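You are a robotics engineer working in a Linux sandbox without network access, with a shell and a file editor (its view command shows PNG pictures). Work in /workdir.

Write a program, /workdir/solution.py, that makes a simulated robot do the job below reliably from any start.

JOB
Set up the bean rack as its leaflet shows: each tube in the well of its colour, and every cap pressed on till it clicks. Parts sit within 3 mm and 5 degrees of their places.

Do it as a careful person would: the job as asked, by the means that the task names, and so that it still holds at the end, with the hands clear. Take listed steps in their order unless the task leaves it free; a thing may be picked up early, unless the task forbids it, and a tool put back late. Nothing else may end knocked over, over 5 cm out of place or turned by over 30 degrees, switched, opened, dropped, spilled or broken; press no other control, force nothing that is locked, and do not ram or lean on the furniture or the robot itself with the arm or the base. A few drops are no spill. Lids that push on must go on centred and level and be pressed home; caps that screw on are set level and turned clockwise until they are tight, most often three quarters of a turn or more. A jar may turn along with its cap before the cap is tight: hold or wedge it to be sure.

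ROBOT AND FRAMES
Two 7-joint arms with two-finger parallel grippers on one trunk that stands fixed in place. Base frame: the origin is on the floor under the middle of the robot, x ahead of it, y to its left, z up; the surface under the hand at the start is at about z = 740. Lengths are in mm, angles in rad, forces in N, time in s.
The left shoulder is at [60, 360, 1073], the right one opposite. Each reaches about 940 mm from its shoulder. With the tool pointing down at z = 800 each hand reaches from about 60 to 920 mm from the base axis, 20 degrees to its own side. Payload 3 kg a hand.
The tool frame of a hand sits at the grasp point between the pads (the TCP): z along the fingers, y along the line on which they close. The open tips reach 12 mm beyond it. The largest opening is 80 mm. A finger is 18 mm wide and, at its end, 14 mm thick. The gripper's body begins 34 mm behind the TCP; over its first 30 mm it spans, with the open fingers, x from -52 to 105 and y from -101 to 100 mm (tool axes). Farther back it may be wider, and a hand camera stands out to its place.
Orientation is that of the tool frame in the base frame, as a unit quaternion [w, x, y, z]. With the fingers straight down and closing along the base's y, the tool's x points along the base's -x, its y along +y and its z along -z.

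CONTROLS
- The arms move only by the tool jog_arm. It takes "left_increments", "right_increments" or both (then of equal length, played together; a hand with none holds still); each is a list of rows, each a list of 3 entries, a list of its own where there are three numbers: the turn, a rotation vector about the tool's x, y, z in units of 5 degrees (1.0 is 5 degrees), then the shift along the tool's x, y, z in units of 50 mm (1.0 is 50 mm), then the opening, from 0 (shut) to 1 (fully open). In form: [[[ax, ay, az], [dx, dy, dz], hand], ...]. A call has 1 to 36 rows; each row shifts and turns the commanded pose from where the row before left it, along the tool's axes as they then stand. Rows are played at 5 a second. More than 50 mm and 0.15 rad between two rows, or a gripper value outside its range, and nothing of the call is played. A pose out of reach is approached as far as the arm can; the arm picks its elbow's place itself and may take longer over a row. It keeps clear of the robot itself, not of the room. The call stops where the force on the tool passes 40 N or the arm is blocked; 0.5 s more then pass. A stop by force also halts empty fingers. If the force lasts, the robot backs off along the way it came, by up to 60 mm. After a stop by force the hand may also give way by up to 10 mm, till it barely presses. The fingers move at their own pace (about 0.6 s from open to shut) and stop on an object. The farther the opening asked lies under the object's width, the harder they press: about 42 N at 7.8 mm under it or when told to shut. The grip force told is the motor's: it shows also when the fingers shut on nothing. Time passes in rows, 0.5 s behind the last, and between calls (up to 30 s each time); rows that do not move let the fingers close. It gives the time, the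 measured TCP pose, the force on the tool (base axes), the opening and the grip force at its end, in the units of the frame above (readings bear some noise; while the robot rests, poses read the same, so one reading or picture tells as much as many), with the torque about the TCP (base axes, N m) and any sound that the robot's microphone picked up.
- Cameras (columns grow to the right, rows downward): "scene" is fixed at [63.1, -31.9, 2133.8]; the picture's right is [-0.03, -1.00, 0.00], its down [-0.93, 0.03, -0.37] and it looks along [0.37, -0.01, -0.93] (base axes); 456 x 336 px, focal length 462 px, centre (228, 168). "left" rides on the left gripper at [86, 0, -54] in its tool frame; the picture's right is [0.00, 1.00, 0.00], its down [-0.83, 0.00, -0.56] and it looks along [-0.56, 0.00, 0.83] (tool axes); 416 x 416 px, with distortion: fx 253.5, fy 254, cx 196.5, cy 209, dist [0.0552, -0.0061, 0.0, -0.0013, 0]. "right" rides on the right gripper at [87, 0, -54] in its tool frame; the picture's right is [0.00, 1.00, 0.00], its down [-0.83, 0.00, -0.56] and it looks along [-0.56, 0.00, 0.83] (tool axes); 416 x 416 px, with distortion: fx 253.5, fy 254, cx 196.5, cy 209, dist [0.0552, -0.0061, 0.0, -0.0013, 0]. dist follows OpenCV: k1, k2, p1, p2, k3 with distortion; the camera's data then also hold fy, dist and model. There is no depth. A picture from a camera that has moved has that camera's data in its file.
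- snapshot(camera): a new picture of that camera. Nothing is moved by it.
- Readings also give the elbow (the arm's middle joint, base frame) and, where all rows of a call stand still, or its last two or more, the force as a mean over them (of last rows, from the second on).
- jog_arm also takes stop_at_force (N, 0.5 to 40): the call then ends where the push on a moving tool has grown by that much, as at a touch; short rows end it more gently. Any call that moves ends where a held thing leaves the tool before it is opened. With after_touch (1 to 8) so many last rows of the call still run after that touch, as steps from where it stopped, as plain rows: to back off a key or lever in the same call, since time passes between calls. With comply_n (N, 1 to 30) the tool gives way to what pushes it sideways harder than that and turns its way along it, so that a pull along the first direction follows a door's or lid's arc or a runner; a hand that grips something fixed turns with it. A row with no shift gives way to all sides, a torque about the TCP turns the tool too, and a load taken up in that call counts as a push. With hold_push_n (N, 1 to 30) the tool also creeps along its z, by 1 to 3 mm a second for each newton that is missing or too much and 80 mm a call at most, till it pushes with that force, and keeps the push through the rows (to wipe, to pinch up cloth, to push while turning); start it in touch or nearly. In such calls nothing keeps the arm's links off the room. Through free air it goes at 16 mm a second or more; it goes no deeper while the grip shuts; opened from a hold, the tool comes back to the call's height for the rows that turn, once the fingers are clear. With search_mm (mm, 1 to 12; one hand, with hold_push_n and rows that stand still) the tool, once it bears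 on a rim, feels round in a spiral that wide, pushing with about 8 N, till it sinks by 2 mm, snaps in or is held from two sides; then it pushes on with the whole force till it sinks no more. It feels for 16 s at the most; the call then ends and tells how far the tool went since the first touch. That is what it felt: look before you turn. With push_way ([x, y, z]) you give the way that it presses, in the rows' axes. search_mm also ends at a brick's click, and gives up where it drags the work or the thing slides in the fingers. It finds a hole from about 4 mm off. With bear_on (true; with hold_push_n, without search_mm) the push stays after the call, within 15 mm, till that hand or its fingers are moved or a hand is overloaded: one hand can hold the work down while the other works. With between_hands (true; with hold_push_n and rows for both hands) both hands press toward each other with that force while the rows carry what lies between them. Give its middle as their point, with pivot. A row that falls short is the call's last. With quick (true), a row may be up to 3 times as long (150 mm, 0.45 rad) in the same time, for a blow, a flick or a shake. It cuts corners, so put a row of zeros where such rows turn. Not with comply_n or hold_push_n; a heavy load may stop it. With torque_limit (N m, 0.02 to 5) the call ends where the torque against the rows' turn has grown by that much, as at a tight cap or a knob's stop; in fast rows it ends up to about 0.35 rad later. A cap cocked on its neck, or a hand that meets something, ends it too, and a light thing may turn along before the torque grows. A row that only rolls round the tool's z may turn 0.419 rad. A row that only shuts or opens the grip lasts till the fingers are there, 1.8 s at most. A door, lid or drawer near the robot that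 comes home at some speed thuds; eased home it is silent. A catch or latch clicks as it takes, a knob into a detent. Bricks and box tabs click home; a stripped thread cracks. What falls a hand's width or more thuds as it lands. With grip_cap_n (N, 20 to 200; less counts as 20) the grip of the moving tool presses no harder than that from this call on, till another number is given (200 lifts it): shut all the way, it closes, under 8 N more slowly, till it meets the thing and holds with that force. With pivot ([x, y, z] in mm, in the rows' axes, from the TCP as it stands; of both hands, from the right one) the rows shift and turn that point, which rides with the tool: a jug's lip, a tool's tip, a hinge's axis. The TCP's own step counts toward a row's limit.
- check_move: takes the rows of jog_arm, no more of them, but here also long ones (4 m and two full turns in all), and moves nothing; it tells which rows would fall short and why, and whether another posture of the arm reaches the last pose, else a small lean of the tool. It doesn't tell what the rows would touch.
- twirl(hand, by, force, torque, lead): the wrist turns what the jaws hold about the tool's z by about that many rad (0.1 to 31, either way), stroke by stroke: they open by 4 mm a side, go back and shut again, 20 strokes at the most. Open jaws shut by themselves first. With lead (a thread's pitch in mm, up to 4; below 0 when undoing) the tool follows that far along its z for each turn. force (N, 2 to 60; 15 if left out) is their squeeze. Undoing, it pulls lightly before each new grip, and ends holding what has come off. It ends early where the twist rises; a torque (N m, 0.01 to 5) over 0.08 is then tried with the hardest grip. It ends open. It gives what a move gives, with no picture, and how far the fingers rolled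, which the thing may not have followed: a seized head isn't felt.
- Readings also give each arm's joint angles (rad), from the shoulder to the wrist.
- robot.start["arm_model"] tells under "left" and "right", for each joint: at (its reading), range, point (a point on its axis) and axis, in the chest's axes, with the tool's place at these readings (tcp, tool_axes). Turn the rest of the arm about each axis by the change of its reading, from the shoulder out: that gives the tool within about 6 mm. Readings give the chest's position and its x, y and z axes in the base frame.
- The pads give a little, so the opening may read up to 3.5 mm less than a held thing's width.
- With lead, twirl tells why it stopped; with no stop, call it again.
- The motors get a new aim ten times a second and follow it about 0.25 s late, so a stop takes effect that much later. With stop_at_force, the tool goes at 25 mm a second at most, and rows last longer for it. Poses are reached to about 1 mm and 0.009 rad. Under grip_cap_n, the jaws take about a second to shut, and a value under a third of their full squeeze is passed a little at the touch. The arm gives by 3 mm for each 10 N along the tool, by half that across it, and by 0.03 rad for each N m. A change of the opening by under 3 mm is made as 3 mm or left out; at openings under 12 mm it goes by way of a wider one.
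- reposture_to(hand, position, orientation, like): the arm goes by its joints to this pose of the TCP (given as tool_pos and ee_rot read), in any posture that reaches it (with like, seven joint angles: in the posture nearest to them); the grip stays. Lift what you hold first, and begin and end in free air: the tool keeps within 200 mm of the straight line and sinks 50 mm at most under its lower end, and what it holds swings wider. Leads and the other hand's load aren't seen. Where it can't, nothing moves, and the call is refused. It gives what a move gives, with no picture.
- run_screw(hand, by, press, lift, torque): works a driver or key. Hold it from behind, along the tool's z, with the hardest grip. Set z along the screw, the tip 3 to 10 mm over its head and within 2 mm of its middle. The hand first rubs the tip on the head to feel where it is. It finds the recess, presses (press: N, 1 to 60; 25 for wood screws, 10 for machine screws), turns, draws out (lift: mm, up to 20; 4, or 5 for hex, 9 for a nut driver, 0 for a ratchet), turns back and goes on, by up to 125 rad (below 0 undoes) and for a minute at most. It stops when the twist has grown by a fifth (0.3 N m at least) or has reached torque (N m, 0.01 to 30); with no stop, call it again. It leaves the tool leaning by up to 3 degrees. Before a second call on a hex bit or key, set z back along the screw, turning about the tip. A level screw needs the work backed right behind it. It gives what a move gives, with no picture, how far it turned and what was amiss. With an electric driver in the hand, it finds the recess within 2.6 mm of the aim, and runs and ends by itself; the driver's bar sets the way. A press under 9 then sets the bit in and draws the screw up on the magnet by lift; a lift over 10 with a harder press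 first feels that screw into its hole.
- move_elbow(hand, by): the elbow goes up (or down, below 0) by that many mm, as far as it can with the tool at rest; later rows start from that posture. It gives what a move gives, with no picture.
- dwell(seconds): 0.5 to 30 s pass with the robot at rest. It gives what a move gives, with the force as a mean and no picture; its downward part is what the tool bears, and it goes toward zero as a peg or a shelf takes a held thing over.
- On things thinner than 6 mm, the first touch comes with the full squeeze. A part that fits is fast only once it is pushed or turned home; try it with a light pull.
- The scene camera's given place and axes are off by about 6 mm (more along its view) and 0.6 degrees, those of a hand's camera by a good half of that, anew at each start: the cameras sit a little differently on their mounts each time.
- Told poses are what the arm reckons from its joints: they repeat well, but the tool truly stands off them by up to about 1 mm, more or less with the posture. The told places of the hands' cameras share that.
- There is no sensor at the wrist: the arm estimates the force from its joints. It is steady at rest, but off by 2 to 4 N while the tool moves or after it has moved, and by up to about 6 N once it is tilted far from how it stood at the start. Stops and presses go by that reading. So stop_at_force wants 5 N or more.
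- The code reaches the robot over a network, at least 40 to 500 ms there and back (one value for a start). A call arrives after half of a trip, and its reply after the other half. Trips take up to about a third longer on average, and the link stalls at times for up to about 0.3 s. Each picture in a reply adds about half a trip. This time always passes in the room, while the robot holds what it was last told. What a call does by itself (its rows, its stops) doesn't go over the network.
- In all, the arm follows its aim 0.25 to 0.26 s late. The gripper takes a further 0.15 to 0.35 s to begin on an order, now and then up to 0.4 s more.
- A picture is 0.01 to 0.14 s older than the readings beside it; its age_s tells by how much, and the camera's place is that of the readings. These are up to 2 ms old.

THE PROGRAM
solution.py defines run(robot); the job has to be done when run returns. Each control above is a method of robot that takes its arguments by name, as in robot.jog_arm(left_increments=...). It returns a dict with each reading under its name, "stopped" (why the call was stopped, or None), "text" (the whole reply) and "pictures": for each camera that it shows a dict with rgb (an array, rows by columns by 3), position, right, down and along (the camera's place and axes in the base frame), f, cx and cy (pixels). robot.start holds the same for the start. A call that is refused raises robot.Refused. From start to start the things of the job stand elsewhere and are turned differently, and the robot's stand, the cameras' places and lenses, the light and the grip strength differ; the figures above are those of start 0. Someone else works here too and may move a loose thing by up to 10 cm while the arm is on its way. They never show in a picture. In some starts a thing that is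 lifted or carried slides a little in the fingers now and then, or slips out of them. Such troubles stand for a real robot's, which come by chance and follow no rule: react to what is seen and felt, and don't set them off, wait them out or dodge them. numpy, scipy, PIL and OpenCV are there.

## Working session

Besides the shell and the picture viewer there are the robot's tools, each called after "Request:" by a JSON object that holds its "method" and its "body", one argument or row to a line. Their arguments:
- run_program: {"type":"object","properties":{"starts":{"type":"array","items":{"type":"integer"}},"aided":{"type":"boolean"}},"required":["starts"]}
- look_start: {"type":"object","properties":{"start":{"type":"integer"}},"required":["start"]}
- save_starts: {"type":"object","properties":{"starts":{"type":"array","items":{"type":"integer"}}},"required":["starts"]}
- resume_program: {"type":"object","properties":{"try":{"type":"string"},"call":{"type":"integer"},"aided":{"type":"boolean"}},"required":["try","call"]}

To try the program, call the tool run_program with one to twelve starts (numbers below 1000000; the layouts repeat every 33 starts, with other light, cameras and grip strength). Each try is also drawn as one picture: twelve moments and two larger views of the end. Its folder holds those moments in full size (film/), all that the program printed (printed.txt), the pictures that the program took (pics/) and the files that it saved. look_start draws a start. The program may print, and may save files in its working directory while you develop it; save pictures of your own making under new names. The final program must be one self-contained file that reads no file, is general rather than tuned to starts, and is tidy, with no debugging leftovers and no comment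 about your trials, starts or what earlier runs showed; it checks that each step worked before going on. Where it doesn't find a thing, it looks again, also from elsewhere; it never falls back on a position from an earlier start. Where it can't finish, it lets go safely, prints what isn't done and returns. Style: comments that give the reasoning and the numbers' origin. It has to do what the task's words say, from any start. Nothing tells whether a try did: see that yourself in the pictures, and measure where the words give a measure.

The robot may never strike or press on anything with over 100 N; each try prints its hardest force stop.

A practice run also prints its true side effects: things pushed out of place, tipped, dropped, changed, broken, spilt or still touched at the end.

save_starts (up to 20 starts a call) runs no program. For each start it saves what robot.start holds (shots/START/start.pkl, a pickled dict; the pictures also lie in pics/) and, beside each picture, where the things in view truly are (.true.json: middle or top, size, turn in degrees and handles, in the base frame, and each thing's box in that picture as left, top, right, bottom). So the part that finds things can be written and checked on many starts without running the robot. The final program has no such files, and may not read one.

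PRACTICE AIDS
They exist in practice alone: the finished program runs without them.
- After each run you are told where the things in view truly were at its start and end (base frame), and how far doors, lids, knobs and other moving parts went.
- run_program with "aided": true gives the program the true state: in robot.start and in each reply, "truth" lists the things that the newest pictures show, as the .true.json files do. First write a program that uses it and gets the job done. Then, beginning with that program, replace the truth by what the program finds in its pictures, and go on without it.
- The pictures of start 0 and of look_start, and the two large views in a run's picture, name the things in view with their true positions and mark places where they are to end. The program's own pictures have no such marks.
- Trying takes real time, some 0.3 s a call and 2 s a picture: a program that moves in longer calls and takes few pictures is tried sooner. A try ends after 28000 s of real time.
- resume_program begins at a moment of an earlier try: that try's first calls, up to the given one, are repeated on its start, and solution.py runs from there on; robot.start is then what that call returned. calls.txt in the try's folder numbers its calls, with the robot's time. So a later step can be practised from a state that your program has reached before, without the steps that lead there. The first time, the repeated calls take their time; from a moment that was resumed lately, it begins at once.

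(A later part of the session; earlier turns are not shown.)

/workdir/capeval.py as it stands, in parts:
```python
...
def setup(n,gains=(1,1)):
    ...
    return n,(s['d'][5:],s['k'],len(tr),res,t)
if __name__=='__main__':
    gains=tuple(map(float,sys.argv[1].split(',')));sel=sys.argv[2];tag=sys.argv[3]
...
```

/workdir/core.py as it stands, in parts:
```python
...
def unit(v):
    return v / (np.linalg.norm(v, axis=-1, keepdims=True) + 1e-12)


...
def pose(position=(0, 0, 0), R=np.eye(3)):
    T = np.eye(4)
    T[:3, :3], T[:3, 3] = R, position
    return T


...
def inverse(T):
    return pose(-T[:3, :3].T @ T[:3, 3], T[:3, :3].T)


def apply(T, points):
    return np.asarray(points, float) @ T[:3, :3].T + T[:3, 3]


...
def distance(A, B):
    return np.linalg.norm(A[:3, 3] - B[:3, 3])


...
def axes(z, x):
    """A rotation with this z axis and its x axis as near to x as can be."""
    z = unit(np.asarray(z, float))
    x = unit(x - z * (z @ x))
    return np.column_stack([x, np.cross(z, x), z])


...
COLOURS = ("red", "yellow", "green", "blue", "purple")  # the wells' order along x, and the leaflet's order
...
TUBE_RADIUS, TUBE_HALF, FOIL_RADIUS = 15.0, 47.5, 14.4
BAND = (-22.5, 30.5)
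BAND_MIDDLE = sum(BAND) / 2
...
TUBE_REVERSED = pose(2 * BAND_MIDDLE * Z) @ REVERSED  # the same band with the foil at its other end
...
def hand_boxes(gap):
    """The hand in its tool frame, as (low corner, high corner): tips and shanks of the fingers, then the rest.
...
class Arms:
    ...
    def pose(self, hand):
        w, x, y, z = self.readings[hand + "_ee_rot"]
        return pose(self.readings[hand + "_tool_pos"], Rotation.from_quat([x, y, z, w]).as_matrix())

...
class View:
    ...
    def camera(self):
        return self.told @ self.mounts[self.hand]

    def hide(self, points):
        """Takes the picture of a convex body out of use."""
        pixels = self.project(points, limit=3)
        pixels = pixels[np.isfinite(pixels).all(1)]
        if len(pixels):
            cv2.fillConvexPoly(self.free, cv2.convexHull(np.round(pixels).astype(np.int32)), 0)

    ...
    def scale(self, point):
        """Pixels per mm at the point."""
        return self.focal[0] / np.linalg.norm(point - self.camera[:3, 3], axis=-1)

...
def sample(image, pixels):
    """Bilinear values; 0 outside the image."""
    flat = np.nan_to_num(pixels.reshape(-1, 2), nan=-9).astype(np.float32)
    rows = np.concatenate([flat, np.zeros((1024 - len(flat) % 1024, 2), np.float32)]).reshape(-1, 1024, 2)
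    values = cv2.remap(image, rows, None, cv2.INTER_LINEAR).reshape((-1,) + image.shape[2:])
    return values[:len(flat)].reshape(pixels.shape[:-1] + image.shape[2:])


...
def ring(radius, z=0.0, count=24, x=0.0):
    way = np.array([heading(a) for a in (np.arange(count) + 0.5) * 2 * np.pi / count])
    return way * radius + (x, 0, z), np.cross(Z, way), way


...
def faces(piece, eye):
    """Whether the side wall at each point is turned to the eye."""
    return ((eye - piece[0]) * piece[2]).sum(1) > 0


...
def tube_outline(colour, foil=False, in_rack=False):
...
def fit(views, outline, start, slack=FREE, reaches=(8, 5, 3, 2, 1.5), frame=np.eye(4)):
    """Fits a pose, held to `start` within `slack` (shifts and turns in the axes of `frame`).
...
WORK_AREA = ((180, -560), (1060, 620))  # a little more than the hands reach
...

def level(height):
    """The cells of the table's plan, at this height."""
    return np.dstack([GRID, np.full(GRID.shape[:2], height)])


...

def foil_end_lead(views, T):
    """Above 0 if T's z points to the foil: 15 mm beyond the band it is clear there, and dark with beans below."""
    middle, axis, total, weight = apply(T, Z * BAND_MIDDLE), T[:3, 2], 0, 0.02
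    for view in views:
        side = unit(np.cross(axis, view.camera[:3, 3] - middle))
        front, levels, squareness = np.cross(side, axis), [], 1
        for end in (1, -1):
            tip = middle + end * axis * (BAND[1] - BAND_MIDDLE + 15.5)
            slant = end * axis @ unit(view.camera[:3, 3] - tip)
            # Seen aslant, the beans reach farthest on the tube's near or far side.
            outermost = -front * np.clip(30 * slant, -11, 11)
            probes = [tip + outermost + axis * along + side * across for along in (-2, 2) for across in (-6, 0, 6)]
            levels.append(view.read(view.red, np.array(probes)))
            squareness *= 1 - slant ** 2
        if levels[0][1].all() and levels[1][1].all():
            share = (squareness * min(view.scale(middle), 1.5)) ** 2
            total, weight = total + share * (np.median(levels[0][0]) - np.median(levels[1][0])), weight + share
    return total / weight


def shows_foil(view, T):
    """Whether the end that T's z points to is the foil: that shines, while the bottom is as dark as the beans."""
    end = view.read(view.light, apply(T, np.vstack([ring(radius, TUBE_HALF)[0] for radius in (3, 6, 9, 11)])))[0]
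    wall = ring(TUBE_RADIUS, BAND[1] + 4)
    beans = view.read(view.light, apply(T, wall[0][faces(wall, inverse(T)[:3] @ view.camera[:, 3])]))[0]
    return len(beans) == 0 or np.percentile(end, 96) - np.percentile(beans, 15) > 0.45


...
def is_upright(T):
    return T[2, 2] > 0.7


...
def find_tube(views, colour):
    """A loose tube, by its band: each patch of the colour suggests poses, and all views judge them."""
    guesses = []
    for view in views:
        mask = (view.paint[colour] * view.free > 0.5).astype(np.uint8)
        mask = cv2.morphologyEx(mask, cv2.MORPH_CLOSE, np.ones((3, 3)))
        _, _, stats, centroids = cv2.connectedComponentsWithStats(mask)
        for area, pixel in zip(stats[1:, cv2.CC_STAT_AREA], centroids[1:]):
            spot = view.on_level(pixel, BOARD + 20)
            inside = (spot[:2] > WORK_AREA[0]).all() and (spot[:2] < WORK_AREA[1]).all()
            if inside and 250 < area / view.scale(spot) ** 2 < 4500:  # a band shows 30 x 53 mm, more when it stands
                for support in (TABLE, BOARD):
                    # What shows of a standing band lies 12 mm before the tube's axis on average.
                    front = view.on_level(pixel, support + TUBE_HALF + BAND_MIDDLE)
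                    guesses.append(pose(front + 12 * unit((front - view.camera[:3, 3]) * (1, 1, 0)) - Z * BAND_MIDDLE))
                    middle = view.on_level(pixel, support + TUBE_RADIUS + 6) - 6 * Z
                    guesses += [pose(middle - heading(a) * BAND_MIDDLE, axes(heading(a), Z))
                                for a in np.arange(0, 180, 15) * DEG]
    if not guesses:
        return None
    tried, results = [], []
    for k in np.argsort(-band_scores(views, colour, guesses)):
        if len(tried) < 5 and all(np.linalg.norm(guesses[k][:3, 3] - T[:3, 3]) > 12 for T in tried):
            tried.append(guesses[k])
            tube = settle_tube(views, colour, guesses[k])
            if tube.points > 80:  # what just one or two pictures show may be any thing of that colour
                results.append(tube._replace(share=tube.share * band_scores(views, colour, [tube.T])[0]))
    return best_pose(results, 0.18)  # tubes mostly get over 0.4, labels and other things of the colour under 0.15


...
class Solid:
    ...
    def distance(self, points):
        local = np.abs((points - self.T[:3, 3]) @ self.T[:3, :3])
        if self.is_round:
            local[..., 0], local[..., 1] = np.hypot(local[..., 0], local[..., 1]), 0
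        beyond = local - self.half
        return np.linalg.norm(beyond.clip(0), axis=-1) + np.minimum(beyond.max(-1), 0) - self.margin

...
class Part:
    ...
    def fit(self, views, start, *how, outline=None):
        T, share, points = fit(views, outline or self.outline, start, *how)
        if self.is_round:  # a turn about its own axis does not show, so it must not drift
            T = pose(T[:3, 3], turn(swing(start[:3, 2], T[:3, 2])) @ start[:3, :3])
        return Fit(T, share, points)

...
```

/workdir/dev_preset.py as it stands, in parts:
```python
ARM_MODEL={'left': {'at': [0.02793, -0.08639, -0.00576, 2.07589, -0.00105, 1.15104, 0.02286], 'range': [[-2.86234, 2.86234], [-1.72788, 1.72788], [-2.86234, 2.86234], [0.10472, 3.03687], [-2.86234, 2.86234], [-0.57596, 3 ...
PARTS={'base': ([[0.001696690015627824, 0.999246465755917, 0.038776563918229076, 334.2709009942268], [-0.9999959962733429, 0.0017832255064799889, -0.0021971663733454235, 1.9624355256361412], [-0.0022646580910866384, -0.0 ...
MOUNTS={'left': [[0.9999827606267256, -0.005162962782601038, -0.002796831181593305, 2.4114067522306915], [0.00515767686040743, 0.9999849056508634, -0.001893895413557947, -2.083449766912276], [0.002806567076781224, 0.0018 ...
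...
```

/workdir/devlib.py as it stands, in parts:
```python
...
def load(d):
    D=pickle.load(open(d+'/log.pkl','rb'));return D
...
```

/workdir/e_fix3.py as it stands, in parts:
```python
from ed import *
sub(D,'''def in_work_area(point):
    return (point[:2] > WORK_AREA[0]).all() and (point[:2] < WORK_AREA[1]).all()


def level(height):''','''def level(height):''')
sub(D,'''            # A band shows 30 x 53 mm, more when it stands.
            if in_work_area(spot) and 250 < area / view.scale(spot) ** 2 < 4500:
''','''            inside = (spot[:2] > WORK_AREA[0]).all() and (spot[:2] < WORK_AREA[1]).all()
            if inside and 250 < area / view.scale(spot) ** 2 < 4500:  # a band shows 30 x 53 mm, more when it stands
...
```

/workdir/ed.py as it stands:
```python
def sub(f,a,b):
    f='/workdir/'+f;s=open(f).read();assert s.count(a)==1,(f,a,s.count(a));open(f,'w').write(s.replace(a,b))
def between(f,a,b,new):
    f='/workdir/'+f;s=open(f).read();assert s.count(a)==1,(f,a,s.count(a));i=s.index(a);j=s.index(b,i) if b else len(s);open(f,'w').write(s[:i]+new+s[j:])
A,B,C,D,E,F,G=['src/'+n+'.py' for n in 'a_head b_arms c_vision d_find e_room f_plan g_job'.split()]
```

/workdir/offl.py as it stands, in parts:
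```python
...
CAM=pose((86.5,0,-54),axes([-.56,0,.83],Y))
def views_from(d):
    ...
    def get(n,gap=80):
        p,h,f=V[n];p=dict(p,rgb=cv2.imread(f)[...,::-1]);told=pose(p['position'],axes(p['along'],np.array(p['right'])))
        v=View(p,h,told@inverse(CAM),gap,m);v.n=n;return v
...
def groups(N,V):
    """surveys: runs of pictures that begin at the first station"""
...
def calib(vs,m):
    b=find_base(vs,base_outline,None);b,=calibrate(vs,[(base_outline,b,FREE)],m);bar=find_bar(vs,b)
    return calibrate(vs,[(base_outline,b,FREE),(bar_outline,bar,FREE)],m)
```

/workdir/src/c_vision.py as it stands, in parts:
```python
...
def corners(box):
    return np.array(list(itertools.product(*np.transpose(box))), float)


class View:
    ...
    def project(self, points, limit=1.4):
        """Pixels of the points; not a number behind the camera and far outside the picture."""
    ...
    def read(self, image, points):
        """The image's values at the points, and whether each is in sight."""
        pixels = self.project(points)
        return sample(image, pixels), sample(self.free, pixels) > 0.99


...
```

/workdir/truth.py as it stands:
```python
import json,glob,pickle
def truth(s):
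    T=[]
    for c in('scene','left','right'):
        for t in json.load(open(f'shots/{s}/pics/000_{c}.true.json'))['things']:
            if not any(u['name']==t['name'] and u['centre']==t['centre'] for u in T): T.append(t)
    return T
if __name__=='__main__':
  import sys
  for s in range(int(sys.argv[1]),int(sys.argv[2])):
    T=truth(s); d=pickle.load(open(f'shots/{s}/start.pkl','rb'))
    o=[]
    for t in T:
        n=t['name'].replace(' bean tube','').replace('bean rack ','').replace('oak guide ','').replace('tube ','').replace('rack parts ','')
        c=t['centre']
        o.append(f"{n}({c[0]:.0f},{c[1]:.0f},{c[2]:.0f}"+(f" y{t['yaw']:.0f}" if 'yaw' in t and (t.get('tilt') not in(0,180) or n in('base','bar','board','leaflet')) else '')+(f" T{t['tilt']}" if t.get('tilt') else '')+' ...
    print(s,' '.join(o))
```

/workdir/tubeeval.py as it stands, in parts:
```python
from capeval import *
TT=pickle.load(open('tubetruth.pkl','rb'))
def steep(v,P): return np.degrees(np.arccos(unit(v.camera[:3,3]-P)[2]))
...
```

```bash
cd /workdir; export OMP_NUM_THREADS=1; sed -n 62,85p src/c_vision.py; cat > mkends.py <<'EOF'
from capeval import *
import offl
TT=pickle.load(open('tubetruth.pkl','rb'))
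def crop(v,T):
    p=v.project(apply(T,corners(((-35,-35,-70),(35,35,75)))))
    if not np.isfinite(p).all(): return None
    lo=np.clip(p.min(0).astype(int)-4,0,415);hi=np.clip(p.max(0).astype(int)+5,0,416)
    if (hi-lo<12).any(): return None
    w=copy.copy(v);s=np.s_[lo[1]:hi[1],lo[0]:hi[0]]
    for k in('rgb','light','red','blue','glare','wood','free'): setattr(w,k,getattr(v,k)[s].copy())
    w.paint={c:v.paint[c][s].astype(np.float32).copy() for c in v.paint};w.centre=v.centre-lo;return w
def one(n):
    if n not in TT: return []
    L={c:t for c,t in TT[n].items() if 60<t['tilt']<120 and 700<t['centre'][2]<780}
    if not L: return []
    s,vs,r=setup(n);out=[]
    for c,t in L.items():
        T=find_tube(vs,c)
        if T is None or is_upright(T) or np.linalg.norm(T[:3,3]-t['centre'])>14: continue
        T=min(T,T@TUBE_REVERSED,key=lambda T:np.linalg.norm(T[:3,3]-t['centre']))
        out.append(dict(tag=f'{n} {c}',c=c,T=T,err=np.linalg.norm(T[:3,3]-t['centre']),views=[w for v in vs if (w:=crop(v,T))]))
    return out
def two(d):
    N,V,get,m=offl.views_from(d);G=offl.groups(N,V);out=[];seen=[]
    offl.calib([get(n) for n in G[0][0]],m)
    for k,g in enumerate(G):
        vs=[get(n) for n in g[0]]
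        for c in COLOURS:
            T=find_tube(vs,c)
            if T is None or is_upright(T) or any(np.linalg.norm(T[:3,3]-U[:3,3])<12 for U in seen): continue
            seen.append(T);out.append(dict(tag=f'{d[5:]}/{k} {c}',c=c,T=T,err=None,views=[w for v in vs if (w:=crop(v,T))]))
    return out
if __name__=='__main__':
    with mp.Pool(2) as P:
        if sys.argv[1]=='a': R=sum(P.map(one,range(241),chunksize=1),[])
        else: R=sum(P.map(two,[os.path.dirname(f) for f in sorted(glob.glob('runs/*_start1???/printed.txt')) if re.search(r'tube has left',open(f).read().replace('for the red tube','').replace('for the yellow tube','').replace('for the green tube','').replace('for the blue tube','').replace('for the purple tube',''))],chunksize=1),[])
    pickle.dump(R,open(f'ends_{sys.argv[1]}.pkl','wb'));print(len(R),np.percentile([r['err'] or 0 for r in R],(50,90,99,100)))
EOF
(python3 mkends.py a; python3 mkends.py b) > mkends.txt 2>&1; cat mkends.txt
```

```text
        r2 = x * x + y * y
        r2 = np.where(r2 < limit ** 2, np.minimum(r2, 2), np.nan)
        scale = 1 + r2 * (k1 + r2 * (k2 + r2 * k3))
        bent = np.stack([x * scale + 2 * p1 * x * y + p2 * (r2 + 2 * x * x),
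                         y * scale + 2 * p2 * x * y + p1 * (r2 + 2 * y * y)], -1)
        return bent * self.focal + self.centre

    def on_level(self, pixel, height):
        """Where the pixel's ray meets a level plane."""
        K = np.array([[self.focal[0], 0, self.centre[0]], [0, self.focal[1], self.centre[1]], [0, 0, 1]])
        ray = self.camera[:3, :3] @ np.r_[cv2.undistortPoints(np.float64([[pixel]]), K, self.dist).ravel(), 1]
        return self.camera[:3, 3] + ray * (height - self.camera[2, 3]) / min(ray[2], -1e-3)

    def scale(self, point):
        """Pixels per mm at the point."""
        return self.focal[0] / np.linalg.norm(point - self.camera[:3, 3], axis=-1)

    def read(self, image, points):
        """The image's values at the points, and whether each is in sight."""
        pixels = self.project(points)
        return sample(image, pixels), sample(self.free, pixels) > 0.99


def sample(image, pixels):
211 [1.3 2.1 2.9 3.6]
35 [0. 0. 0. 0.]
```

```bash
cd /workdir; export OMP_NUM_THREADS=1; cat > t74.py <<'EOF'
from devlib import *
A=pickle.load(open('ends_a.pkl','rb'));B=pickle.load(open('ends_b.pkl','rb'))
def strip(r):
    T=r['T'];mid=apply(T,Z*BAND_MIDDLE);ax=T[:3,2]
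    v=max(r['views'],key=lambda v:v.scale(mid)*(1-(ax@unit(v.camera[:3,3]-mid))**2)**3*v.read(v.free,apply(T,[Z*50,-Z*50,0*Z]))[1].all())
    side=unit(np.cross(ax,v.camera[:3,3]-mid));a,b=np.meshgrid(np.arange(-65,65,.5),np.arange(-25,25,.5))
    im=sample(v.rgb,v.project(mid+a[...,None]*ax+b[...,None]*side))[...,::-1];im=(255*(im/255)**.7).astype(np.uint8).copy()
    cv2.putText(im,f"{r['tag']} {foil_end_lead(r['views'],T):.2f}",(2,11),0,.38,(0,255,255),1);return im
ims=[strip(r) for r in B+[r for r in A if r['T'][2,3]>760]];ims+=[ims[0]*0]*(-len(ims)%5)
cv2.imwrite('m1.png',np.vstack([np.hstack(ims[k:k+5]) for k in range(0,len(ims),5)]))
l=np.array([foil_end_lead(r['views'],r['T']) for r in A]);print(np.percentile(l,(0,1,5,25,50,100)).round(2).tolist(),[(r['tag'],round(x,2)) for r,x in zip(A,l) if x<0.1])
EOF
python3 t74.py
```

```text
[-0.22, -0.05, 0.05, 0.18, 0.26, 0.77] [('68 green', np.float64(-0.18)), ('69 green', np.float64(-0.22)), ('85 yellow', np.float64(-0.01)), ('90 purple', np.float64(0.08)), ('91 purple', np.float64(0.1)), ('93 blue', np.float64(0.07)), ('100 yellow', np.float64(0.04)), ('118 blue', np.float64(0.06)), ('119 purple', np.float64(0.02)), ('120 purple', np.float64(0.04)), ('121 purple', np.float64(0.05)), ('132 blue', np.float64(0.1)), ('133 blue', np.float64(0.08)), ('134 yellow', np.float64(0.03)), ('136 blue', np.float64(0.01)), ('138 purple', np.float64(0.01)), ('147 red', np.float64(0.03)), ('193 yellow', np.float64(0.05)), ('197 blue', np.float64(-0.05)), ('228 yellow', np.float64(0.08)), ('236 red', np.float64(0.09))]
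```

View /workdir/m1.png

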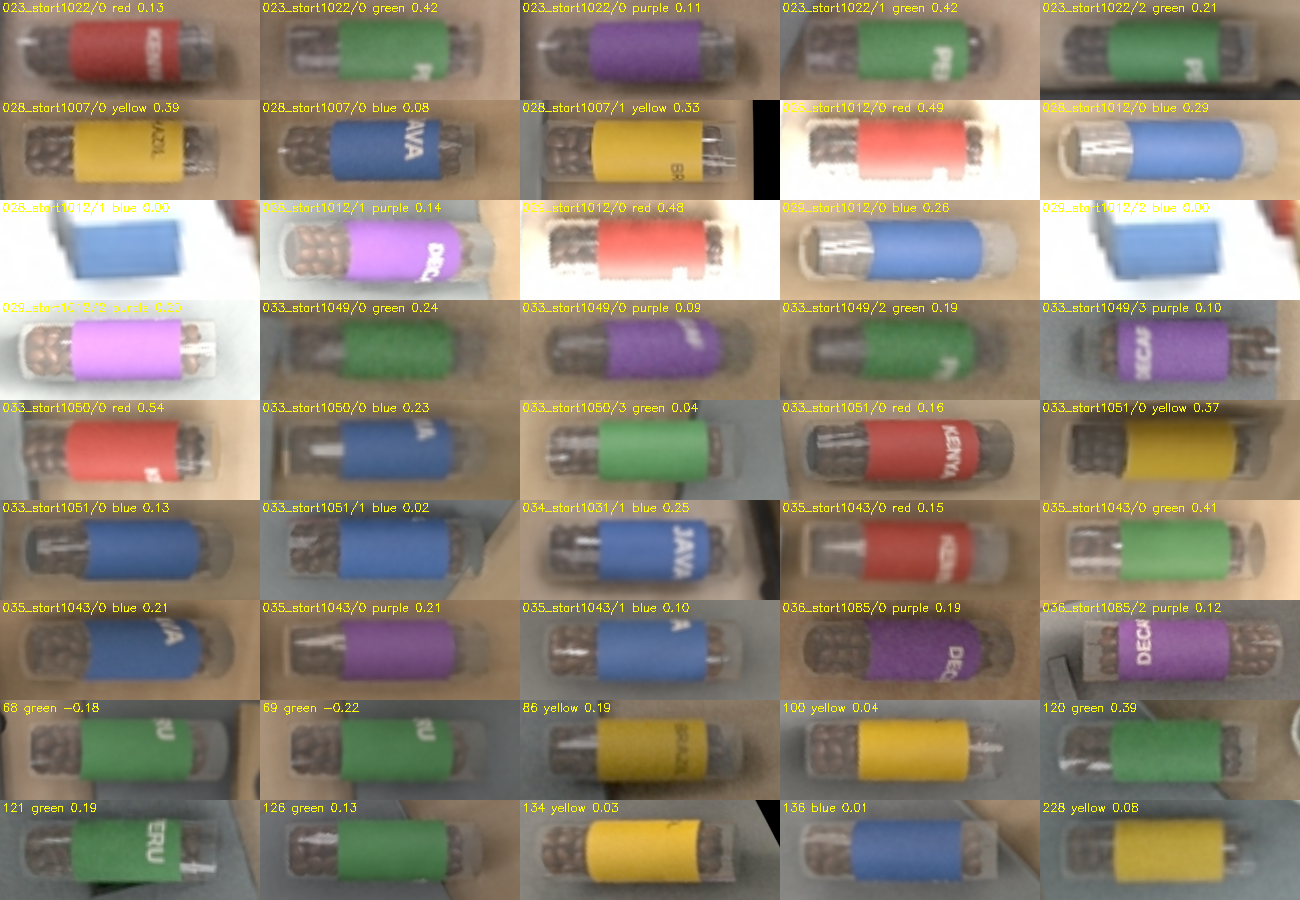

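```bash
cd /workdir; export OMP_NUM_THREADS=1; cat > t75.py <<'EOF'
from devlib import *
A=pickle.load(open('ends_a.pkl','rb'));B=pickle.load(open('ends_b.pkl','rb'))
for r in B:
    if r['tag'] in('033_start1049/3 purple','036_start1085/2 purple'): r['T']=r['T']@TUBE_REVERSED
for r in B:
    if r['tag'] in('028_start1012/1 blue','029_start1012/2 blue'): print(r['tag'],r['T'][:3,3],len(r['views']))
R=A+[r for r in B if r['tag'] not in('028_start1012/1 blue','029_start1012/2 blue')]
def feats(views,T,c):
    middle,axis=apply(T,Z*BAND_MIDDLE),T[:3,2];tot=np.zeros(4);wt=0.02;tt=0;tw=0.02
    for view in views:
        side=unit(np.cross(axis,view.camera[:3,3]-middle));front=np.cross(side,axis);L=[];sq=1;ok=True
        for end in(1,-1):
            tip=middle+end*axis*(BAND[1]-BAND_MIDDLE+15.5);slant=end*axis@unit(view.camera[:3,3]-tip)
            out=-front*np.clip(30*slant,-11,11)
            P=np.array([tip+out+axis*a+side*b for a in(-2,2) for b in(-6,0,6)])
            Q=np.array([middle+end*axis*(BAND[1]-BAND_MIDDLE+5)+front*11+side*b for b in(-8,-4,0,4,8)])
            red,seen=view.read(view.red,P);blue=view.read(view.blue,P)[0];ok&=seen.all()
            r0,b0=view.read(view.red,Q)[0],view.read(view.blue,Q)[0]
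            L.append([np.median(red),-np.median(red-blue),abs(np.median(red)-np.median(r0)),abs(np.median(red-blue)-np.median(r0-b0))]);sq*=1-slant**2
        if ok:
            sh=(sq*min(view.scale(middle),1.5))**2;tot+=sh*np.subtract(*L);wt+=sh
        wall=[TUBE_RADIUS*(np.cos(a)*front+np.sin(a)*side) for a in np.linspace(-1,1,13)]
        paint,seen=view.read(view.paint[c],np.array([[middle+end*z*axis+w for z in np.linspace(8,19,5) for w in wall] for end in(1,-1)]))
        if seen.all():
            sh=(sq*min(view.scale(middle),1.5))**2;tt+=sh*(paint[1].mean()-paint[0].mean());tw+=sh
    return np.r_[tot/wt,tt/tw]
F=np.array([feats(r['views'],r['T'],r['c']) for r in R]);on=np.array([r['T'][2,3]>760 for r in R])
pickle.dump((F,on,[r['tag'] for r in R]),open('t75.pkl','wb'))
np.set_printoptions(precision=3)
for nm,m in(('table',~on),('board',on)):
    print(nm,m.sum());print(np.percentile(F[m],(0,2,10,50,90,100),axis=0).T)
for r,f,o in zip(R,F,on):
    if o or f[0]<0.06: print(r['tag'],o,f)
EOF
python3 t75.py
```

```text
028_start1012/1 blue [ 558.9 -586.7  749.6] 3
029_start1012/2 blue [ 558.7 -585.4  750.1] 3
table 227
[[-0.053  0.034  0.111  0.265  0.499  0.765]
 [-0.259 -0.217 -0.187 -0.123 -0.048  0.057]
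 [-0.188 -0.158 -0.045  0.116  0.319  0.494]
 [-0.097 -0.005  0.038  0.095  0.148  0.344]
 [-0.749 -0.016 -0.001  0.037  0.353  0.502]]
board 17
[[-0.218 -0.206 -0.145  0.044  0.194  0.39 ]
 [-0.185 -0.174 -0.142  0.142  0.233  0.412]
 [-0.066 -0.064 -0.044  0.03   0.113  0.172]
 [-0.033  0.003  0.086  0.115  0.148  0.207]
 [-0.003 -0.002  0.     0.017  0.355  0.437]]
68 green True [-0.181  0.148  0.028  0.118  0.24 ]
69 green True [-0.218  0.412  0.022  0.115  0.081]
85 yellow False [-0.009 -0.104 -0.061  0.181 -0.   ]
86 yellow True [ 0.186 -0.136  0.035  0.101  0.017]
100 yellow True [0.044 0.161 0.038 0.097 0.   ]
118 blue False [ 0.056 -0.089  0.176  0.047  0.341]
119 purple False [ 0.019 -0.1    0.038  0.097  0.222]
120 green True [ 0.39  -0.15   0.172  0.104  0.   ]
120 purple False [ 0.036 -0.092  0.06   0.1    0.221]
121 green True [0.189 0.162 0.045 0.118 0.256]
121 purple False [ 0.046 -0.114  0.062  0.081  0.222]
126 green True [ 0.132 -0.185 -0.033  0.125  0.003]
134 yellow True [ 0.03   0.129  0.013  0.207 -0.003]
136 blue True [ 0.014  0.071 -0.066  0.079  0.008]
138 purple False [0.015 0.026 0.131 0.083 0.302]
147 red False [ 0.032 -0.198  0.384  0.179  0.021]
193 yellow False [ 0.051 -0.083  0.012  0.344 -0.005]
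197 blue False [-0.053 -0.004  0.064  0.078  0.451]
228 yellow True [0.083 0.226 0.059 0.09  0.013]
028_start1012/1 purple True [ 0.142  0.001  0.151 -0.033  0.422]
029_start1012/2 purple True [ 0.203  0.243 -0.059  0.115  0.033]
033_start1049/3 purple True [-0.104  0.17   0.026  0.14   0.437]
033_start1050/3 green True [0.04  0.213 0.026 0.16  0.007]
033_start1051/1 blue True [0.025 0.105 0.03  0.099 0.001]
035_start1043/1 blue True [0.097 0.142 0.088 0.092 0.125]
036_start1085/2 purple True [-0.121  0.132  0.06   0.135  0.311]
```

```bash
cd /workdir; export OMP_NUM_THREADS=1; python3 - <<'EOF'
import pickle,numpy as np
F,on,tags=pickle.load(open('t75.pkl','rb'));np.set_printoptions(precision=2,suppress=True)
for k,t in((0,0),(2,0),(3,0),(4,0),(6,0),(3,.5),(4,.5),(4,1),(3,1)):
    s=F[:,0]+k*F[:,3]+t*F[:,4];o=np.argsort(s)[:4];print(k,t,'med',np.median(s).round(2),'min/med',(s.min()/np.median(s)).round(2),[(tags[i],round(float(s[i]),2)) for i in o])
for i in np.where((F[:,3]<0.01)|(F[:,4]<-0.03))[0]: print(tags[i],F[i])
EOF
```

```text
0 0 med 0.26 min/med -0.83 [('69 green', -0.22), ('68 green', -0.18), ('036_start1085/2 purple', -0.12), ('033_start1049/3 purple', -0.1)]
2 0 med 0.48 min/med 0.03 [('69 green', 0.01), ('68 green', 0.06), ('033_start1051/0 red', 0.07), ('028_start1012/1 purple', 0.08)]
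3 0 med 0.58 min/med 0.05 [('033_start1051/0 red', 0.03), ('028_start1012/1 purple', 0.04), ('162 yellow', 0.05), ('175 red', 0.09)]
4 0 med 0.68 min/med -0.08 [('162 yellow', -0.05), ('033_start1051/0 red', -0.02), ('028_start1012/1 purple', 0.01), ('175 red', 0.09)]
6 0 med 0.86 min/med -0.29 [('162 yellow', -0.25), ('033_start1051/0 red', -0.1), ('028_start1012/1 purple', -0.05), ('132 red', 0.04)]
3 0.5 med 0.63 min/med -0.37 [('236 red', -0.24), ('162 yellow', -0.02), ('186 yellow', 0.14), ('69 green', 0.17)]
4 0.5 med 0.73 min/med -0.3 [('236 red', -0.22), ('162 yellow', -0.11), ('033_start1051/0 red', 0.14), ('186 yellow', 0.14)]
4 1 med 0.77 min/med -0.77 [('236 red', -0.59), ('162 yellow', -0.18), ('186 yellow', 0.15), ('184 red', 0.21)]
3 1 med 0.68 min/med -0.9 [('236 red', -0.61), ('162 yellow', -0.08), ('186 yellow', 0.15), ('221 red', 0.2)]
61 red [ 0.24 -0.11 -0.12 -0.   -0.  ]
74 yellow [ 0.16 -0.06  0.06  0.04 -0.04]
89 yellow [ 0.47 -0.12  0.26  0.05 -0.09]
97 red [ 0.21 -0.1  -0.05  0.    0.25]
132 red [ 0.18 -0.11 -0.06 -0.02  0.3 ]
133 red [ 0.19 -0.14 -0.   -0.01  0.3 ]
162 yellow [ 0.34 -0.2   0.1  -0.1  -0.12]
175 red [ 0.11 -0.05  0.02 -0.01  0.17]
184 red [ 0.22 -0.14  0.05 -0.    0.  ]
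186 yellow [ 0.13 -0.06  0.11  0.    0.01]
221 red [ 0.18 -0.07 -0.05  0.01  0.  ]
225 yellow [ 0.27 -0.14 -0.16  0.    0.1 ]
236 red [ 0.09  0.02  0.2   0.02 -0.75]
028_start1012/1 purple [ 0.14  0.    0.15 -0.03  0.42]
029_start1012/0 blue [ 0.26  0.06 -0.15  0.01 -0.  ]
033_start1051/0 red [ 0.16 -0.18  0.04 -0.04  0.32]
```

```bash
cd /workdir; export OMP_NUM_THREADS=1; cat > t76.py <<'EOF'
exec(open('t75.py').read().split('def feats')[0])
def feats(views,T,c):
    middle,axis=apply(T,Z*BAND_MIDDLE),T[:3,2];tot=0;wt=0.02
    for view in views:
        side=unit(np.cross(axis,view.camera[:3,3]-middle));front=np.cross(side,axis);L=[];sq=1;ok=True;ch=view.red-view.blue
        for end in(1,-1):
            tip=middle+end*axis*(BAND[1]-BAND_MIDDLE+15.5);slant=end*axis@unit(view.camera[:3,3]-tip)
            out=-front*np.clip(30*slant,-11,11)
            P=np.array([tip+out+axis*a+side*b for a in(-2,2) for b in(-6,0,6)])
            red,seen=view.read(view.red,P);ok&=seen.all();cp=np.median(view.read(ch,P)[0])
            row=[np.median(red)]
            for d in(5,7):
                Q=np.array([middle+end*axis*(BAND[1]-BAND_MIDDLE+d)+front*11+side*b for b in(-8,-4,0,4,8)]);row.append(abs(cp-np.median(view.read(ch,Q)[0])))
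            Q=np.array([tip+out-end*axis*10+side*b for b in(-6,0,6)]);row.append(abs(cp-np.median(view.read(ch,Q)[0])))
            Q=np.array([tip+out+side*b for b in(-24,-20,20,24)]);row.append(-abs(cp-np.median(view.read(ch,Q)[0])))
            Q=np.array([tip+out+end*axis*18+side*b for b in(-6,0,6)]);row.append(-abs(cp-np.median(view.read(ch,Q)[0])))
            L.append(row);sq*=1-slant**2
        if ok:
            sh=(sq*min(view.scale(middle),1.5))**2;tot=tot+sh*np.subtract(*L);wt+=sh
    return tot/wt
F=np.array([feats(r['views'],r['T'],r['c']) for r in R]);on=np.array([r['T'][2,3]>760 for r in R]);tags=[r['tag'] for r in R]
pickle.dump((F,on,tags),open('t76.pkl','wb'))
np.set_printoptions(precision=3)
for nm,m in(('table',~on),('board',on)):
    print(nm,m.sum());print(np.percentile(F[m],(0,2,10,50,90,100),axis=0).T)
for j in range(1,6):
  for k in(2,3,4,6):
    s=F[:,0]+k*F[:,j];o=np.argsort(s)[:3];print(j,k,'min/med',(s.min()/np.median(s)).round(2),[(tags[i],round(float(s[i]),2)) for i in o])
EOF
python3 t76.py
```

```text
028_start1012/1 blue [ 558.9 -586.7  749.6] 3
029_start1012/2 blue [ 558.7 -585.4  750.1] 3
table 227
[[-0.053  0.034  0.111  0.265  0.499  0.765]
 [-0.097 -0.005  0.038  0.095  0.148  0.344]
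 [-0.075 -0.018  0.008  0.058  0.109  0.236]
 [-0.044 -0.018  0.027  0.084  0.13   0.25 ]
 [-0.121 -0.048  0.02   0.103  0.165  0.258]
 [-0.227 -0.099 -0.067  0.053  0.14   0.273]]
board 17
[[-0.218 -0.206 -0.145  0.044  0.194  0.39 ]
 [-0.033  0.003  0.086  0.115  0.148  0.207]
 [-0.028 -0.002  0.053  0.09   0.115  0.13 ]
 [-0.034 -0.003  0.068  0.093  0.136  0.162]
 [-0.002  0.016  0.071  0.137  0.18   0.216]
 [-0.299 -0.25  -0.144  0.115  0.201  0.31 ]]
1 2 min/med 0.03 [('69 green', 0.01), ('68 green', 0.06), ('033_start1051/0 red', 0.07)]
1 3 min/med 0.05 [('033_start1051/0 red', 0.03), ('028_start1012/1 purple', 0.04), ('162 yellow', 0.05)]
1 4 min/med -0.08 [('162 yellow', -0.05), ('033_start1051/0 red', -0.02), ('028_start1012/1 purple', 0.01)]
1 6 min/med -0.29 [('162 yellow', -0.25), ('033_start1051/0 red', -0.1), ('028_start1012/1 purple', -0.05)]
2 2 min/med -0.09 [('69 green', -0.03), ('68 green', -0.01), ('028_start1012/1 purple', 0.09)]
2 3 min/med 0.13 [('69 green', 0.06), ('028_start1012/1 purple', 0.06), ('64 blue', 0.06)]
2 4 min/med 0.03 [('029_start1012/0 blue', 0.01), ('64 blue', 0.02), ('028_start1012/1 purple', 0.03)]
2 6 min/med -0.18 [('162 yellow', -0.11), ('029_start1012/0 blue', -0.11), ('028_start1012/0 blue', -0.08)]
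3 2 min/med -0.08 [('69 green', -0.03), ('68 green', 0.01), ('74 yellow', 0.07)]
3 3 min/med 0.05 [('74 yellow', 0.03), ('028_start1012/1 purple', 0.04), ('69 green', 0.06)]
3 4 min/med -0.03 [('74 yellow', -0.02), ('028_start1012/1 purple', 0.0), ('186 yellow', 0.07)]
3 6 min/med -0.13 [('74 yellow', -0.11), ('028_start1012/1 purple', -0.06), ('186 yellow', 0.03)]
4 2 min/med -0.17 [('197 blue', -0.08), ('186 yellow', 0.02), ('68 green', 0.04)]
4 3 min/med -0.17 [('197 blue', -0.09), ('186 yellow', -0.04), ('029_start1012/0 blue', 0.03)]
4 4 min/med -0.16 [('197 blue', -0.1), ('186 yellow', -0.09), ('029_start1012/0 blue', -0.05)]
4 6 min/med -0.27 [('029_start1012/0 red', -0.24), ('186 yellow', -0.21), ('029_start1012/0 blue', -0.2)]
5 2 min/med -2.33 [('68 green', -0.78), ('136 blue', -0.27), ('033_start1051/1 blue', -0.17)]
5 3 min/med -2.83 [('68 green', -1.08), ('136 blue', -0.42), ('028_start1007/1 yellow', -0.36)]
5 4 min/med -3.19 [('68 green', -1.38), ('028_start1007/1 yellow', -0.58), ('136 blue', -0.56)]
5 6 min/med -3.74 [('68 green', -1.98), ('028_start1007/1 yellow', -1.04), ('136 blue', -0.84)]
```

```bash
cd /workdir; export OMP_NUM_THREADS=1; python3 - <<'EOF'
import pickle,numpy as np,itertools
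F,on,tags=pickle.load(open('t76.pkl','rb'));G=pickle.load(open('t75.pkl','rb'))[0];out=[]
for j,a,b,t in itertools.product((1,2,3),(0,1,1.5,2,3),(0,1,1.5,2),(0,.5)):
    s=F[:,0]+a*F[:,j]+b*F[:,4]+t*G[:,4].clip(-.1);o=np.argsort(s)[:3];out.append((round(s.min()/np.median(s),2),round(np.percentile(s,2)/np.median(s),2),j,a,b,t,[(tags[i],round(float(s[i]),2)) for i in o]))
for t in(0,.5):
    for x in sorted([x for x in out if x[5]==t],reverse=True)[:5]: print(*x)
EOF
```

```text
0.14 0.32 1 2 1 0 [('186 yellow', 0.08), ('197 blue', 0.09), ('028_start1012/1 purple', 0.13)]
0.14 0.24 2 1.5 1 0 [('68 green', 0.06), ('197 blue', 0.07), ('69 green', 0.09)]
0.13 0.25 2 2 1 0 [('029_start1012/0 blue', 0.06), ('74 yellow', 0.09), ('028_start1012/0 blue', 0.09)]
0.13 0.23 2 3 0 0 [('69 green', 0.06), ('028_start1012/1 purple', 0.06), ('64 blue', 0.06)]
0.12 0.27 1 3 1 0 [('186 yellow', 0.08), ('028_start1012/1 purple', 0.1), ('162 yellow', 0.13)]
0.17 0.27 2 1 1 0.5 [('69 green', 0.08), ('74 yellow', 0.08), ('186 yellow', 0.1)]
0.15 0.36 1 1 1 0.5 [('186 yellow', 0.08), ('69 green', 0.11), ('74 yellow', 0.14)]
0.15 0.26 2 1.5 1 0.5 [('74 yellow', 0.08), ('029_start1012/0 blue', 0.09), ('186 yellow', 0.11)]
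0.14 0.37 1 1.5 1 0.5 [('186 yellow', 0.08), ('74 yellow', 0.16), ('69 green', 0.16)]
0.13 0.34 1 2 1 0.5 [('186 yellow', 0.08), ('162 yellow', 0.18), ('74 yellow', 0.18)]
```

```bash
cd /workdir; export OMP_NUM_THREADS=1; cat > e_fix4.py <<'EOF'
from ed import *
sub(D,'''def level(height):''','''def in_work_area(point):
    return (point[:2] > WORK_AREA[0]).all() and (point[:2] < WORK_AREA[1]).all()


def level(height):''')
sub(D,'''            inside = (spot[:2] > WORK_AREA[0]).all() and (spot[:2] < WORK_AREA[1]).all()
            if inside and 250 < area / view.scale(spot) ** 2 < 4500:  # a band shows 30 x 53 mm, more when it stands
''','''            # A band shows 30 x 53 mm, more when it stands.
            if in_work_area(spot) and 250 < area / view.scale(spot) ** 2 < 4500:
''')
sub(D,'''            if tube.points > 80:  # what just one or two pictures show may be any thing of that colour
''','''            if tube.points > 80 and in_work_area(tube.T[:3, 3]):  # what is barely seen may be anything of that colour
''')
s=open(D).read();a=s.index('def foil_end_lead');b=s.index('def shows_foil')
s=s[:a]+'''def foil_end_lead(views, T):
    """Above 0 if T's z points to the foil: 15 mm beyond the band it is clear there, and full of beans at the bottom.

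    What is clear has the tint of what lies beside the tube, and not that of the beans. Over wood it is lighter too.
    """
    middle, axis, total, weight = apply(T, Z * BAND_MIDDLE), T[:3, 2], 0, 0.02
    for view in views:
        side = unit(np.cross(axis, view.camera[:3, 3] - middle))
        front, tint, clearness, share = np.cross(side, axis), view.red - view.blue, [], min(view.scale(middle), 1.5)
        for out in (axis, -axis):
            edge = middle + out * (BAND[1] - BAND_MIDDLE)
            slant = out @ unit(view.camera[:3, 3] - edge - 15.5 * out)
            # Seen aslant, the beans reach farthest on the tube's near or far side.
            tip = edge + 15.5 * out - front * np.clip(30 * slant, -11, 11)
            probes = np.array([tip + out * along + side * across for along in (-2, 2) for across in (-6, 0, 6)])
            here, beans, beside = (np.median(view.read(tint, points)[0]) for points in (
                probes, edge + 5 * out + 11 * front + np.outer((-8, -4, 0, 4, 8), side),
                tip + np.outer((-24, -20, 20, 24), side)))
            red, seen = view.read(view.red, probes)
            clearness.append(np.median(red) + 2 * abs(here - beans) - abs(here - beside))
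            share *= seen.all() * (1 - slant ** 2)
        if share > 0:
            total, weight = total + share ** 2 * (clearness[0] - clearness[1]), weight + share ** 2
    return total / weight


'''+s[b:]
open(D,'w').write(s)
EOF
python3 e_fix4.py; awk 'length>120{print FILENAME": "FNR}' src/*.py; sed -n 84,95p src/c_vision.py; cat > t77.py <<'EOF'
exec(open('t75.py').read().split('def feats')[0])
t=time.time();s=np.array([foil_end_lead(r['views'],r['T']) for r in R]);print(time.time()-t,len(s),np.percentile(s,(0,1,5,50,100)).round(2).tolist())
u=np.array([foil_end_lead(r['views'],r['T']@TUBE_REVERSED) for r in R]);print(np.abs(s+u).max())
# half of the views only
for k in (0,1):
    h=np.array([foil_end_lead(r['views'][k::2],r['T']) for r in R]);print('half',(h<=0).sum())
EOF
python3 t77.py
```

```text
def sample(image, pixels):
    """Bilinear values; 0 outside the image."""
    flat = np.nan_to_num(pixels.reshape(-1, 2), nan=-9).astype(np.float32)
    rows = np.concatenate([flat, np.zeros((1024 - len(flat) % 1024, 2), np.float32)]).reshape(-1, 1024, 2)
    values = cv2.remap(image, rows, None, cv2.INTER_LINEAR).reshape((-1,) + image.shape[2:])
    return values[:len(flat)].reshape(pixels.shape[:-1] + image.shape[2:])


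# ---------------------------------------------------------------- outlines, and fitting them to edges
# An outline gives, for a camera at `eye` in the thing's frame, pieces (points, tangents, outward ways, kind).
# The kind says what the edge looks like going outward: "fall" gets darker, a colour's name leaves that colour,
028_start1012/1 blue [ 558.9 -586.7  749.6] 3
029_start1012/2 blue [ 558.7 -585.4  750.1] 3
2.136293888092041 244 [0.08, 0.14, 0.24, 0.56, 1.14]
4.440892098500626e-16
half 2
half 0
```

```bash
cd /workdir; export OMP_NUM_THREADS=1; cat t.py | head -40; grep -n "def handover" -B2 -A42 src/f_plan.py; grep -n "MEETINGS" -A3 src/f_plan.py | head
```

```text
from ed import *
sub(F,'''MEETING = np.array([480.0, 0, 980])  # where a part changes hands
''','''MEETINGS = [(490, 0, z) for z in (880, 930, 980)]  # where a part changes hands: low, in case it falls
''')
sub(F,'''    def handover(self, part, places):
''','''    def handover(self, part, places, meeting):
''')
sub(F,'tool_pose(MEETING, ','tool_pose(meeting, ')
sub(G,'''            move = self.planner.handover(part, places)
''','''            moves = filter(None, (self.planner.handover(part, places, meeting) for meeting in MEETINGS))
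            move = next(moves, None)
''')
sub(G,'''        room, views = self.room, []
        for stations in TOURS:''','''        room, views = self.room, []
        for part in [part for part in room.parts if part.hand]:
            with suppress(Trouble):  # it would hide much, and might fall on the way
                self.leave(part)
        for stations in TOURS:''')
sub('dev_job.py','''        job.do();job.finish()
''','''        job.do();job.finish()
    except RuntimeError: print('call cap')
    except Exception: dbg(traceback.format_exc());print('EXC',traceback.format_exc()[-150:])
''')
sub('dev_job.py','''            if name!='snapshot':''','''            if name!='snapshot':
                if caller(3)=='grip' and caller(4)=='close_on': dbg('    grip gaps',r['left_finger_gap'],r['right_finger_gap'])''')
sub('dev_job.py',"'hand_over','check_seats'","'see_offer','check_seats'")
sub('dev_job.py','CAP=480','''_sf=shows_foil
def shows_foil(v,T):
    r=_sf(v,T);dbg('    foil',r);return r
CAP=560''')
sub('dev_job.py',"if name=='close_on': dbg(","if name=='hand_over': dbg('    ->',r)\n        if name=='close_on': dbg(")
264-        return best_of(singles) or best_of(doubles)
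265-
266:    def handover(self, part, places, meeting):
267-        """The giver's route to the meeting, and the taker's move to hold the part from its upper end."""
268-        giver, taker, solids = part.hand, OTHER[part.hand], self.room.solids()
269-        giver_boxes, holds = hand_boxes(part.width), list(second_holds(part, part.grip))
270-        offers = [tool_pose(meeting, -SIDE[giver] * (90 + swivel) * DEG, -lean * DEG) @ pose(R=turn(Z * roll * DEG))
271-                  for swivel in (0, -20, 20) for lean in range(15, 106, 15) for roll in range(0, 360, 30)]
272-        options = []
273-        for (k, offer), (cost, hold) in itertools.product(enumerate(offers), holds):
274-            tool = offer @ hold
275-            if SIDE[taker] * tool[1, 2] < 0 and tool[2, 2] < 0.3:  # the taker comes from its own side
276-                for hand, T in ((giver, offer), (taker, tool)):  # each had best point down, or a little forward
277-                    cost += (lean_of(T) / (60 * DEG)) ** 2 + 2 * T[0, 2] ** 2 - T[0, 2] + awkwardness(hand, T)
278-                options.append((cost, k, tool))
279-
280-        @lru_cache(maxsize=None)
281-        def offering(k):
282-            opening = part.width + SPARES[0]
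283-            route, end = self.route(giver, self.state(giver), offers[k], opening, solids, part, part.grip)
284-            back = segment(offers[k], backed(offers[k]), 30)
285-            if end and is_clear(hand_skin(opening), back, solids, TRAVEL) and self.follow(giver, end, back, solids):
286-                return route, self.strain(giver, end)
287-            return None, 0
288-
289-        def work_out(cost, k, tool):
290-            route, strain = offering(k)
291-            around = solids + [Solid(offers[k], box) for box in giver_boxes] + part.solids(offers[k] @ part.grip)
292-            move = route and self.reach(
293-                cost + strain, taker, self.state(taker), tool, backed(tool), part.width + SPARES, around)
294-            if move and self.put(part, places, taker, move.end, inverse(tool) @ offers[k] @ part.grip):
295-                return move._replace(route=(route, move.route))
296-            return None
297-
298-        return cheapest(sorted(options, key=lambda option: option[0])[:300], work_out, enough=3)
299-
300-    def way_to(self, site):
301-        """The room that the base passes through on its way to the site."""
302-        return [Solid(T @ REVERSED, RACK) for T in segment(self.room.base.T @ REVERSED, site @ REVERSED, 30)]
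303-
304-    def site_cost(self, T):
305-        """The rack is best midway between the arms, on a bare place, and not nearer to them than their elbows fold."""
306-        wells = apply(T, [X * well_x(colour) for colour in COLOURS])[:, :2]
307-        nearest = min(np.linalg.norm(wells - ARM_ROOT[hand], axis=1).min() for hand in HANDS)
308-        return (T[1, 3] / 100) ** 2 + 6 * ramp(nearest, 355, 315) + 20 * self.room.clutter(Solid(T, RACK).skin(20))
14:MEETINGS = [(490, 0, z) for z in (880, 930, 980)]  # where a part changes hands: low, in case it falls
15-RACK = np.array([(-143, -46, -BASE_HEIGHT), (143, 46, 90)])  # the room that it takes up, whichever way it faces
16-
17-State = namedtuple("State", "tool joints")
```

```bash
cd /workdir; export OMP_NUM_THREADS=1; grep -n "def backed" -A4 src/*.py; cat > t78.py <<'EOF'
from offl import *
import multiprocessing as mp
def one(d):
    N,V,get,m=views_from(d);out=[]
    for a,b in zip(N,N[1:]):
        if V[a][1]==V[b][1] or b-a>3: continue
        ta,tb=[pose(V[n][0]['position'],axes(V[n][0]['along'],np.array(V[n][0]['right'])))@inverse(CAM) for n in(a,b)]
        if np.linalg.norm(ta[:2,3]-(490,0))>8 or distance(ta,tb)>190: continue
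        v=get(b);best=None
        for box in hand_boxes(30)[:4]: v.hide(apply(ta,corners(box)))
        ax=-tb[:3,2]
        for c in COLOURS:
            for z in(-30,-15,0,15,30):
                f=fit([v],tube_outline(c),pose(ta[:3,3]+ax*z,axes(ax,tb[:3,0])),(5,5,5,.1,.1,.1),(10,6,4,2))
                if best is None or f.share*f.points>best[0]: best=f.share*f.points,f.T,c
        if best[0]<10: continue
        T=best[1];end=v.read(v.light,apply(T,np.vstack([ring(r,TUBE_HALF)[0] for r in(3,6,9,11)])))[0]
        wall=ring(TUBE_RADIUS,BAND[1]+4);beans=v.read(v.light,apply(T,wall[0][faces(wall,inverse(T)[:3]@v.camera[:,3])]))[0]
        p=v.project(apply(T,Z*TUBE_HALF)[None])[0]
        im=cv2.resize(cv2.getRectSubPix(v.rgb[...,::-1].astype(np.uint8),(80,80),(float(p[0]),float(p[1])-8)),(130,130))
        out.append((np.percentile(end,96)-np.percentile(beans,15),np.median(end)-np.median(beans),f'{d[-4:]}/{b}',im))
    return out
if __name__=='__main__':
    with mp.Pool(2) as P: R=sum(P.map(one,sorted(glob.glob('runs/03[2-6]_start1???')),chunksize=1),[])
    R.sort(key=lambda r:r[0]);print(len(R),np.percentile([r[0] for r in R],(0,5,25,50,100)).round(2).tolist());ims=[]
    for r in R[:50]+[r for r in R[50:] if r[2][:4] in('1085','1049')]:
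        im=r[3].copy();cv2.putText(im,r[2],(2,11),0,.4,(0,255,255),1);cv2.putText(im,f'{r[0]:.2f} {r[1]:.2f}',(2,126),0,.4,(0,255,0),1);ims.append(im)
    ims+=[ims[0]*0]*(-len(ims)%10);cv2.imwrite('m1.png',np.vstack([np.hstack(ims[k:k+10]) for k in range(0,len(ims),10)]))
EOF
python3 t78.py
```

```text
src/f_plan.py:22:def backed(tool):
src/f_plan.py-23-    return tool @ pose(-Z * HOVER)
src/f_plan.py-24-
src/f_plan.py-25-
src/f_plan.py-26-def bare(points):
77 [0.15, 0.78, 1.4, 1.59, 2.01]
```

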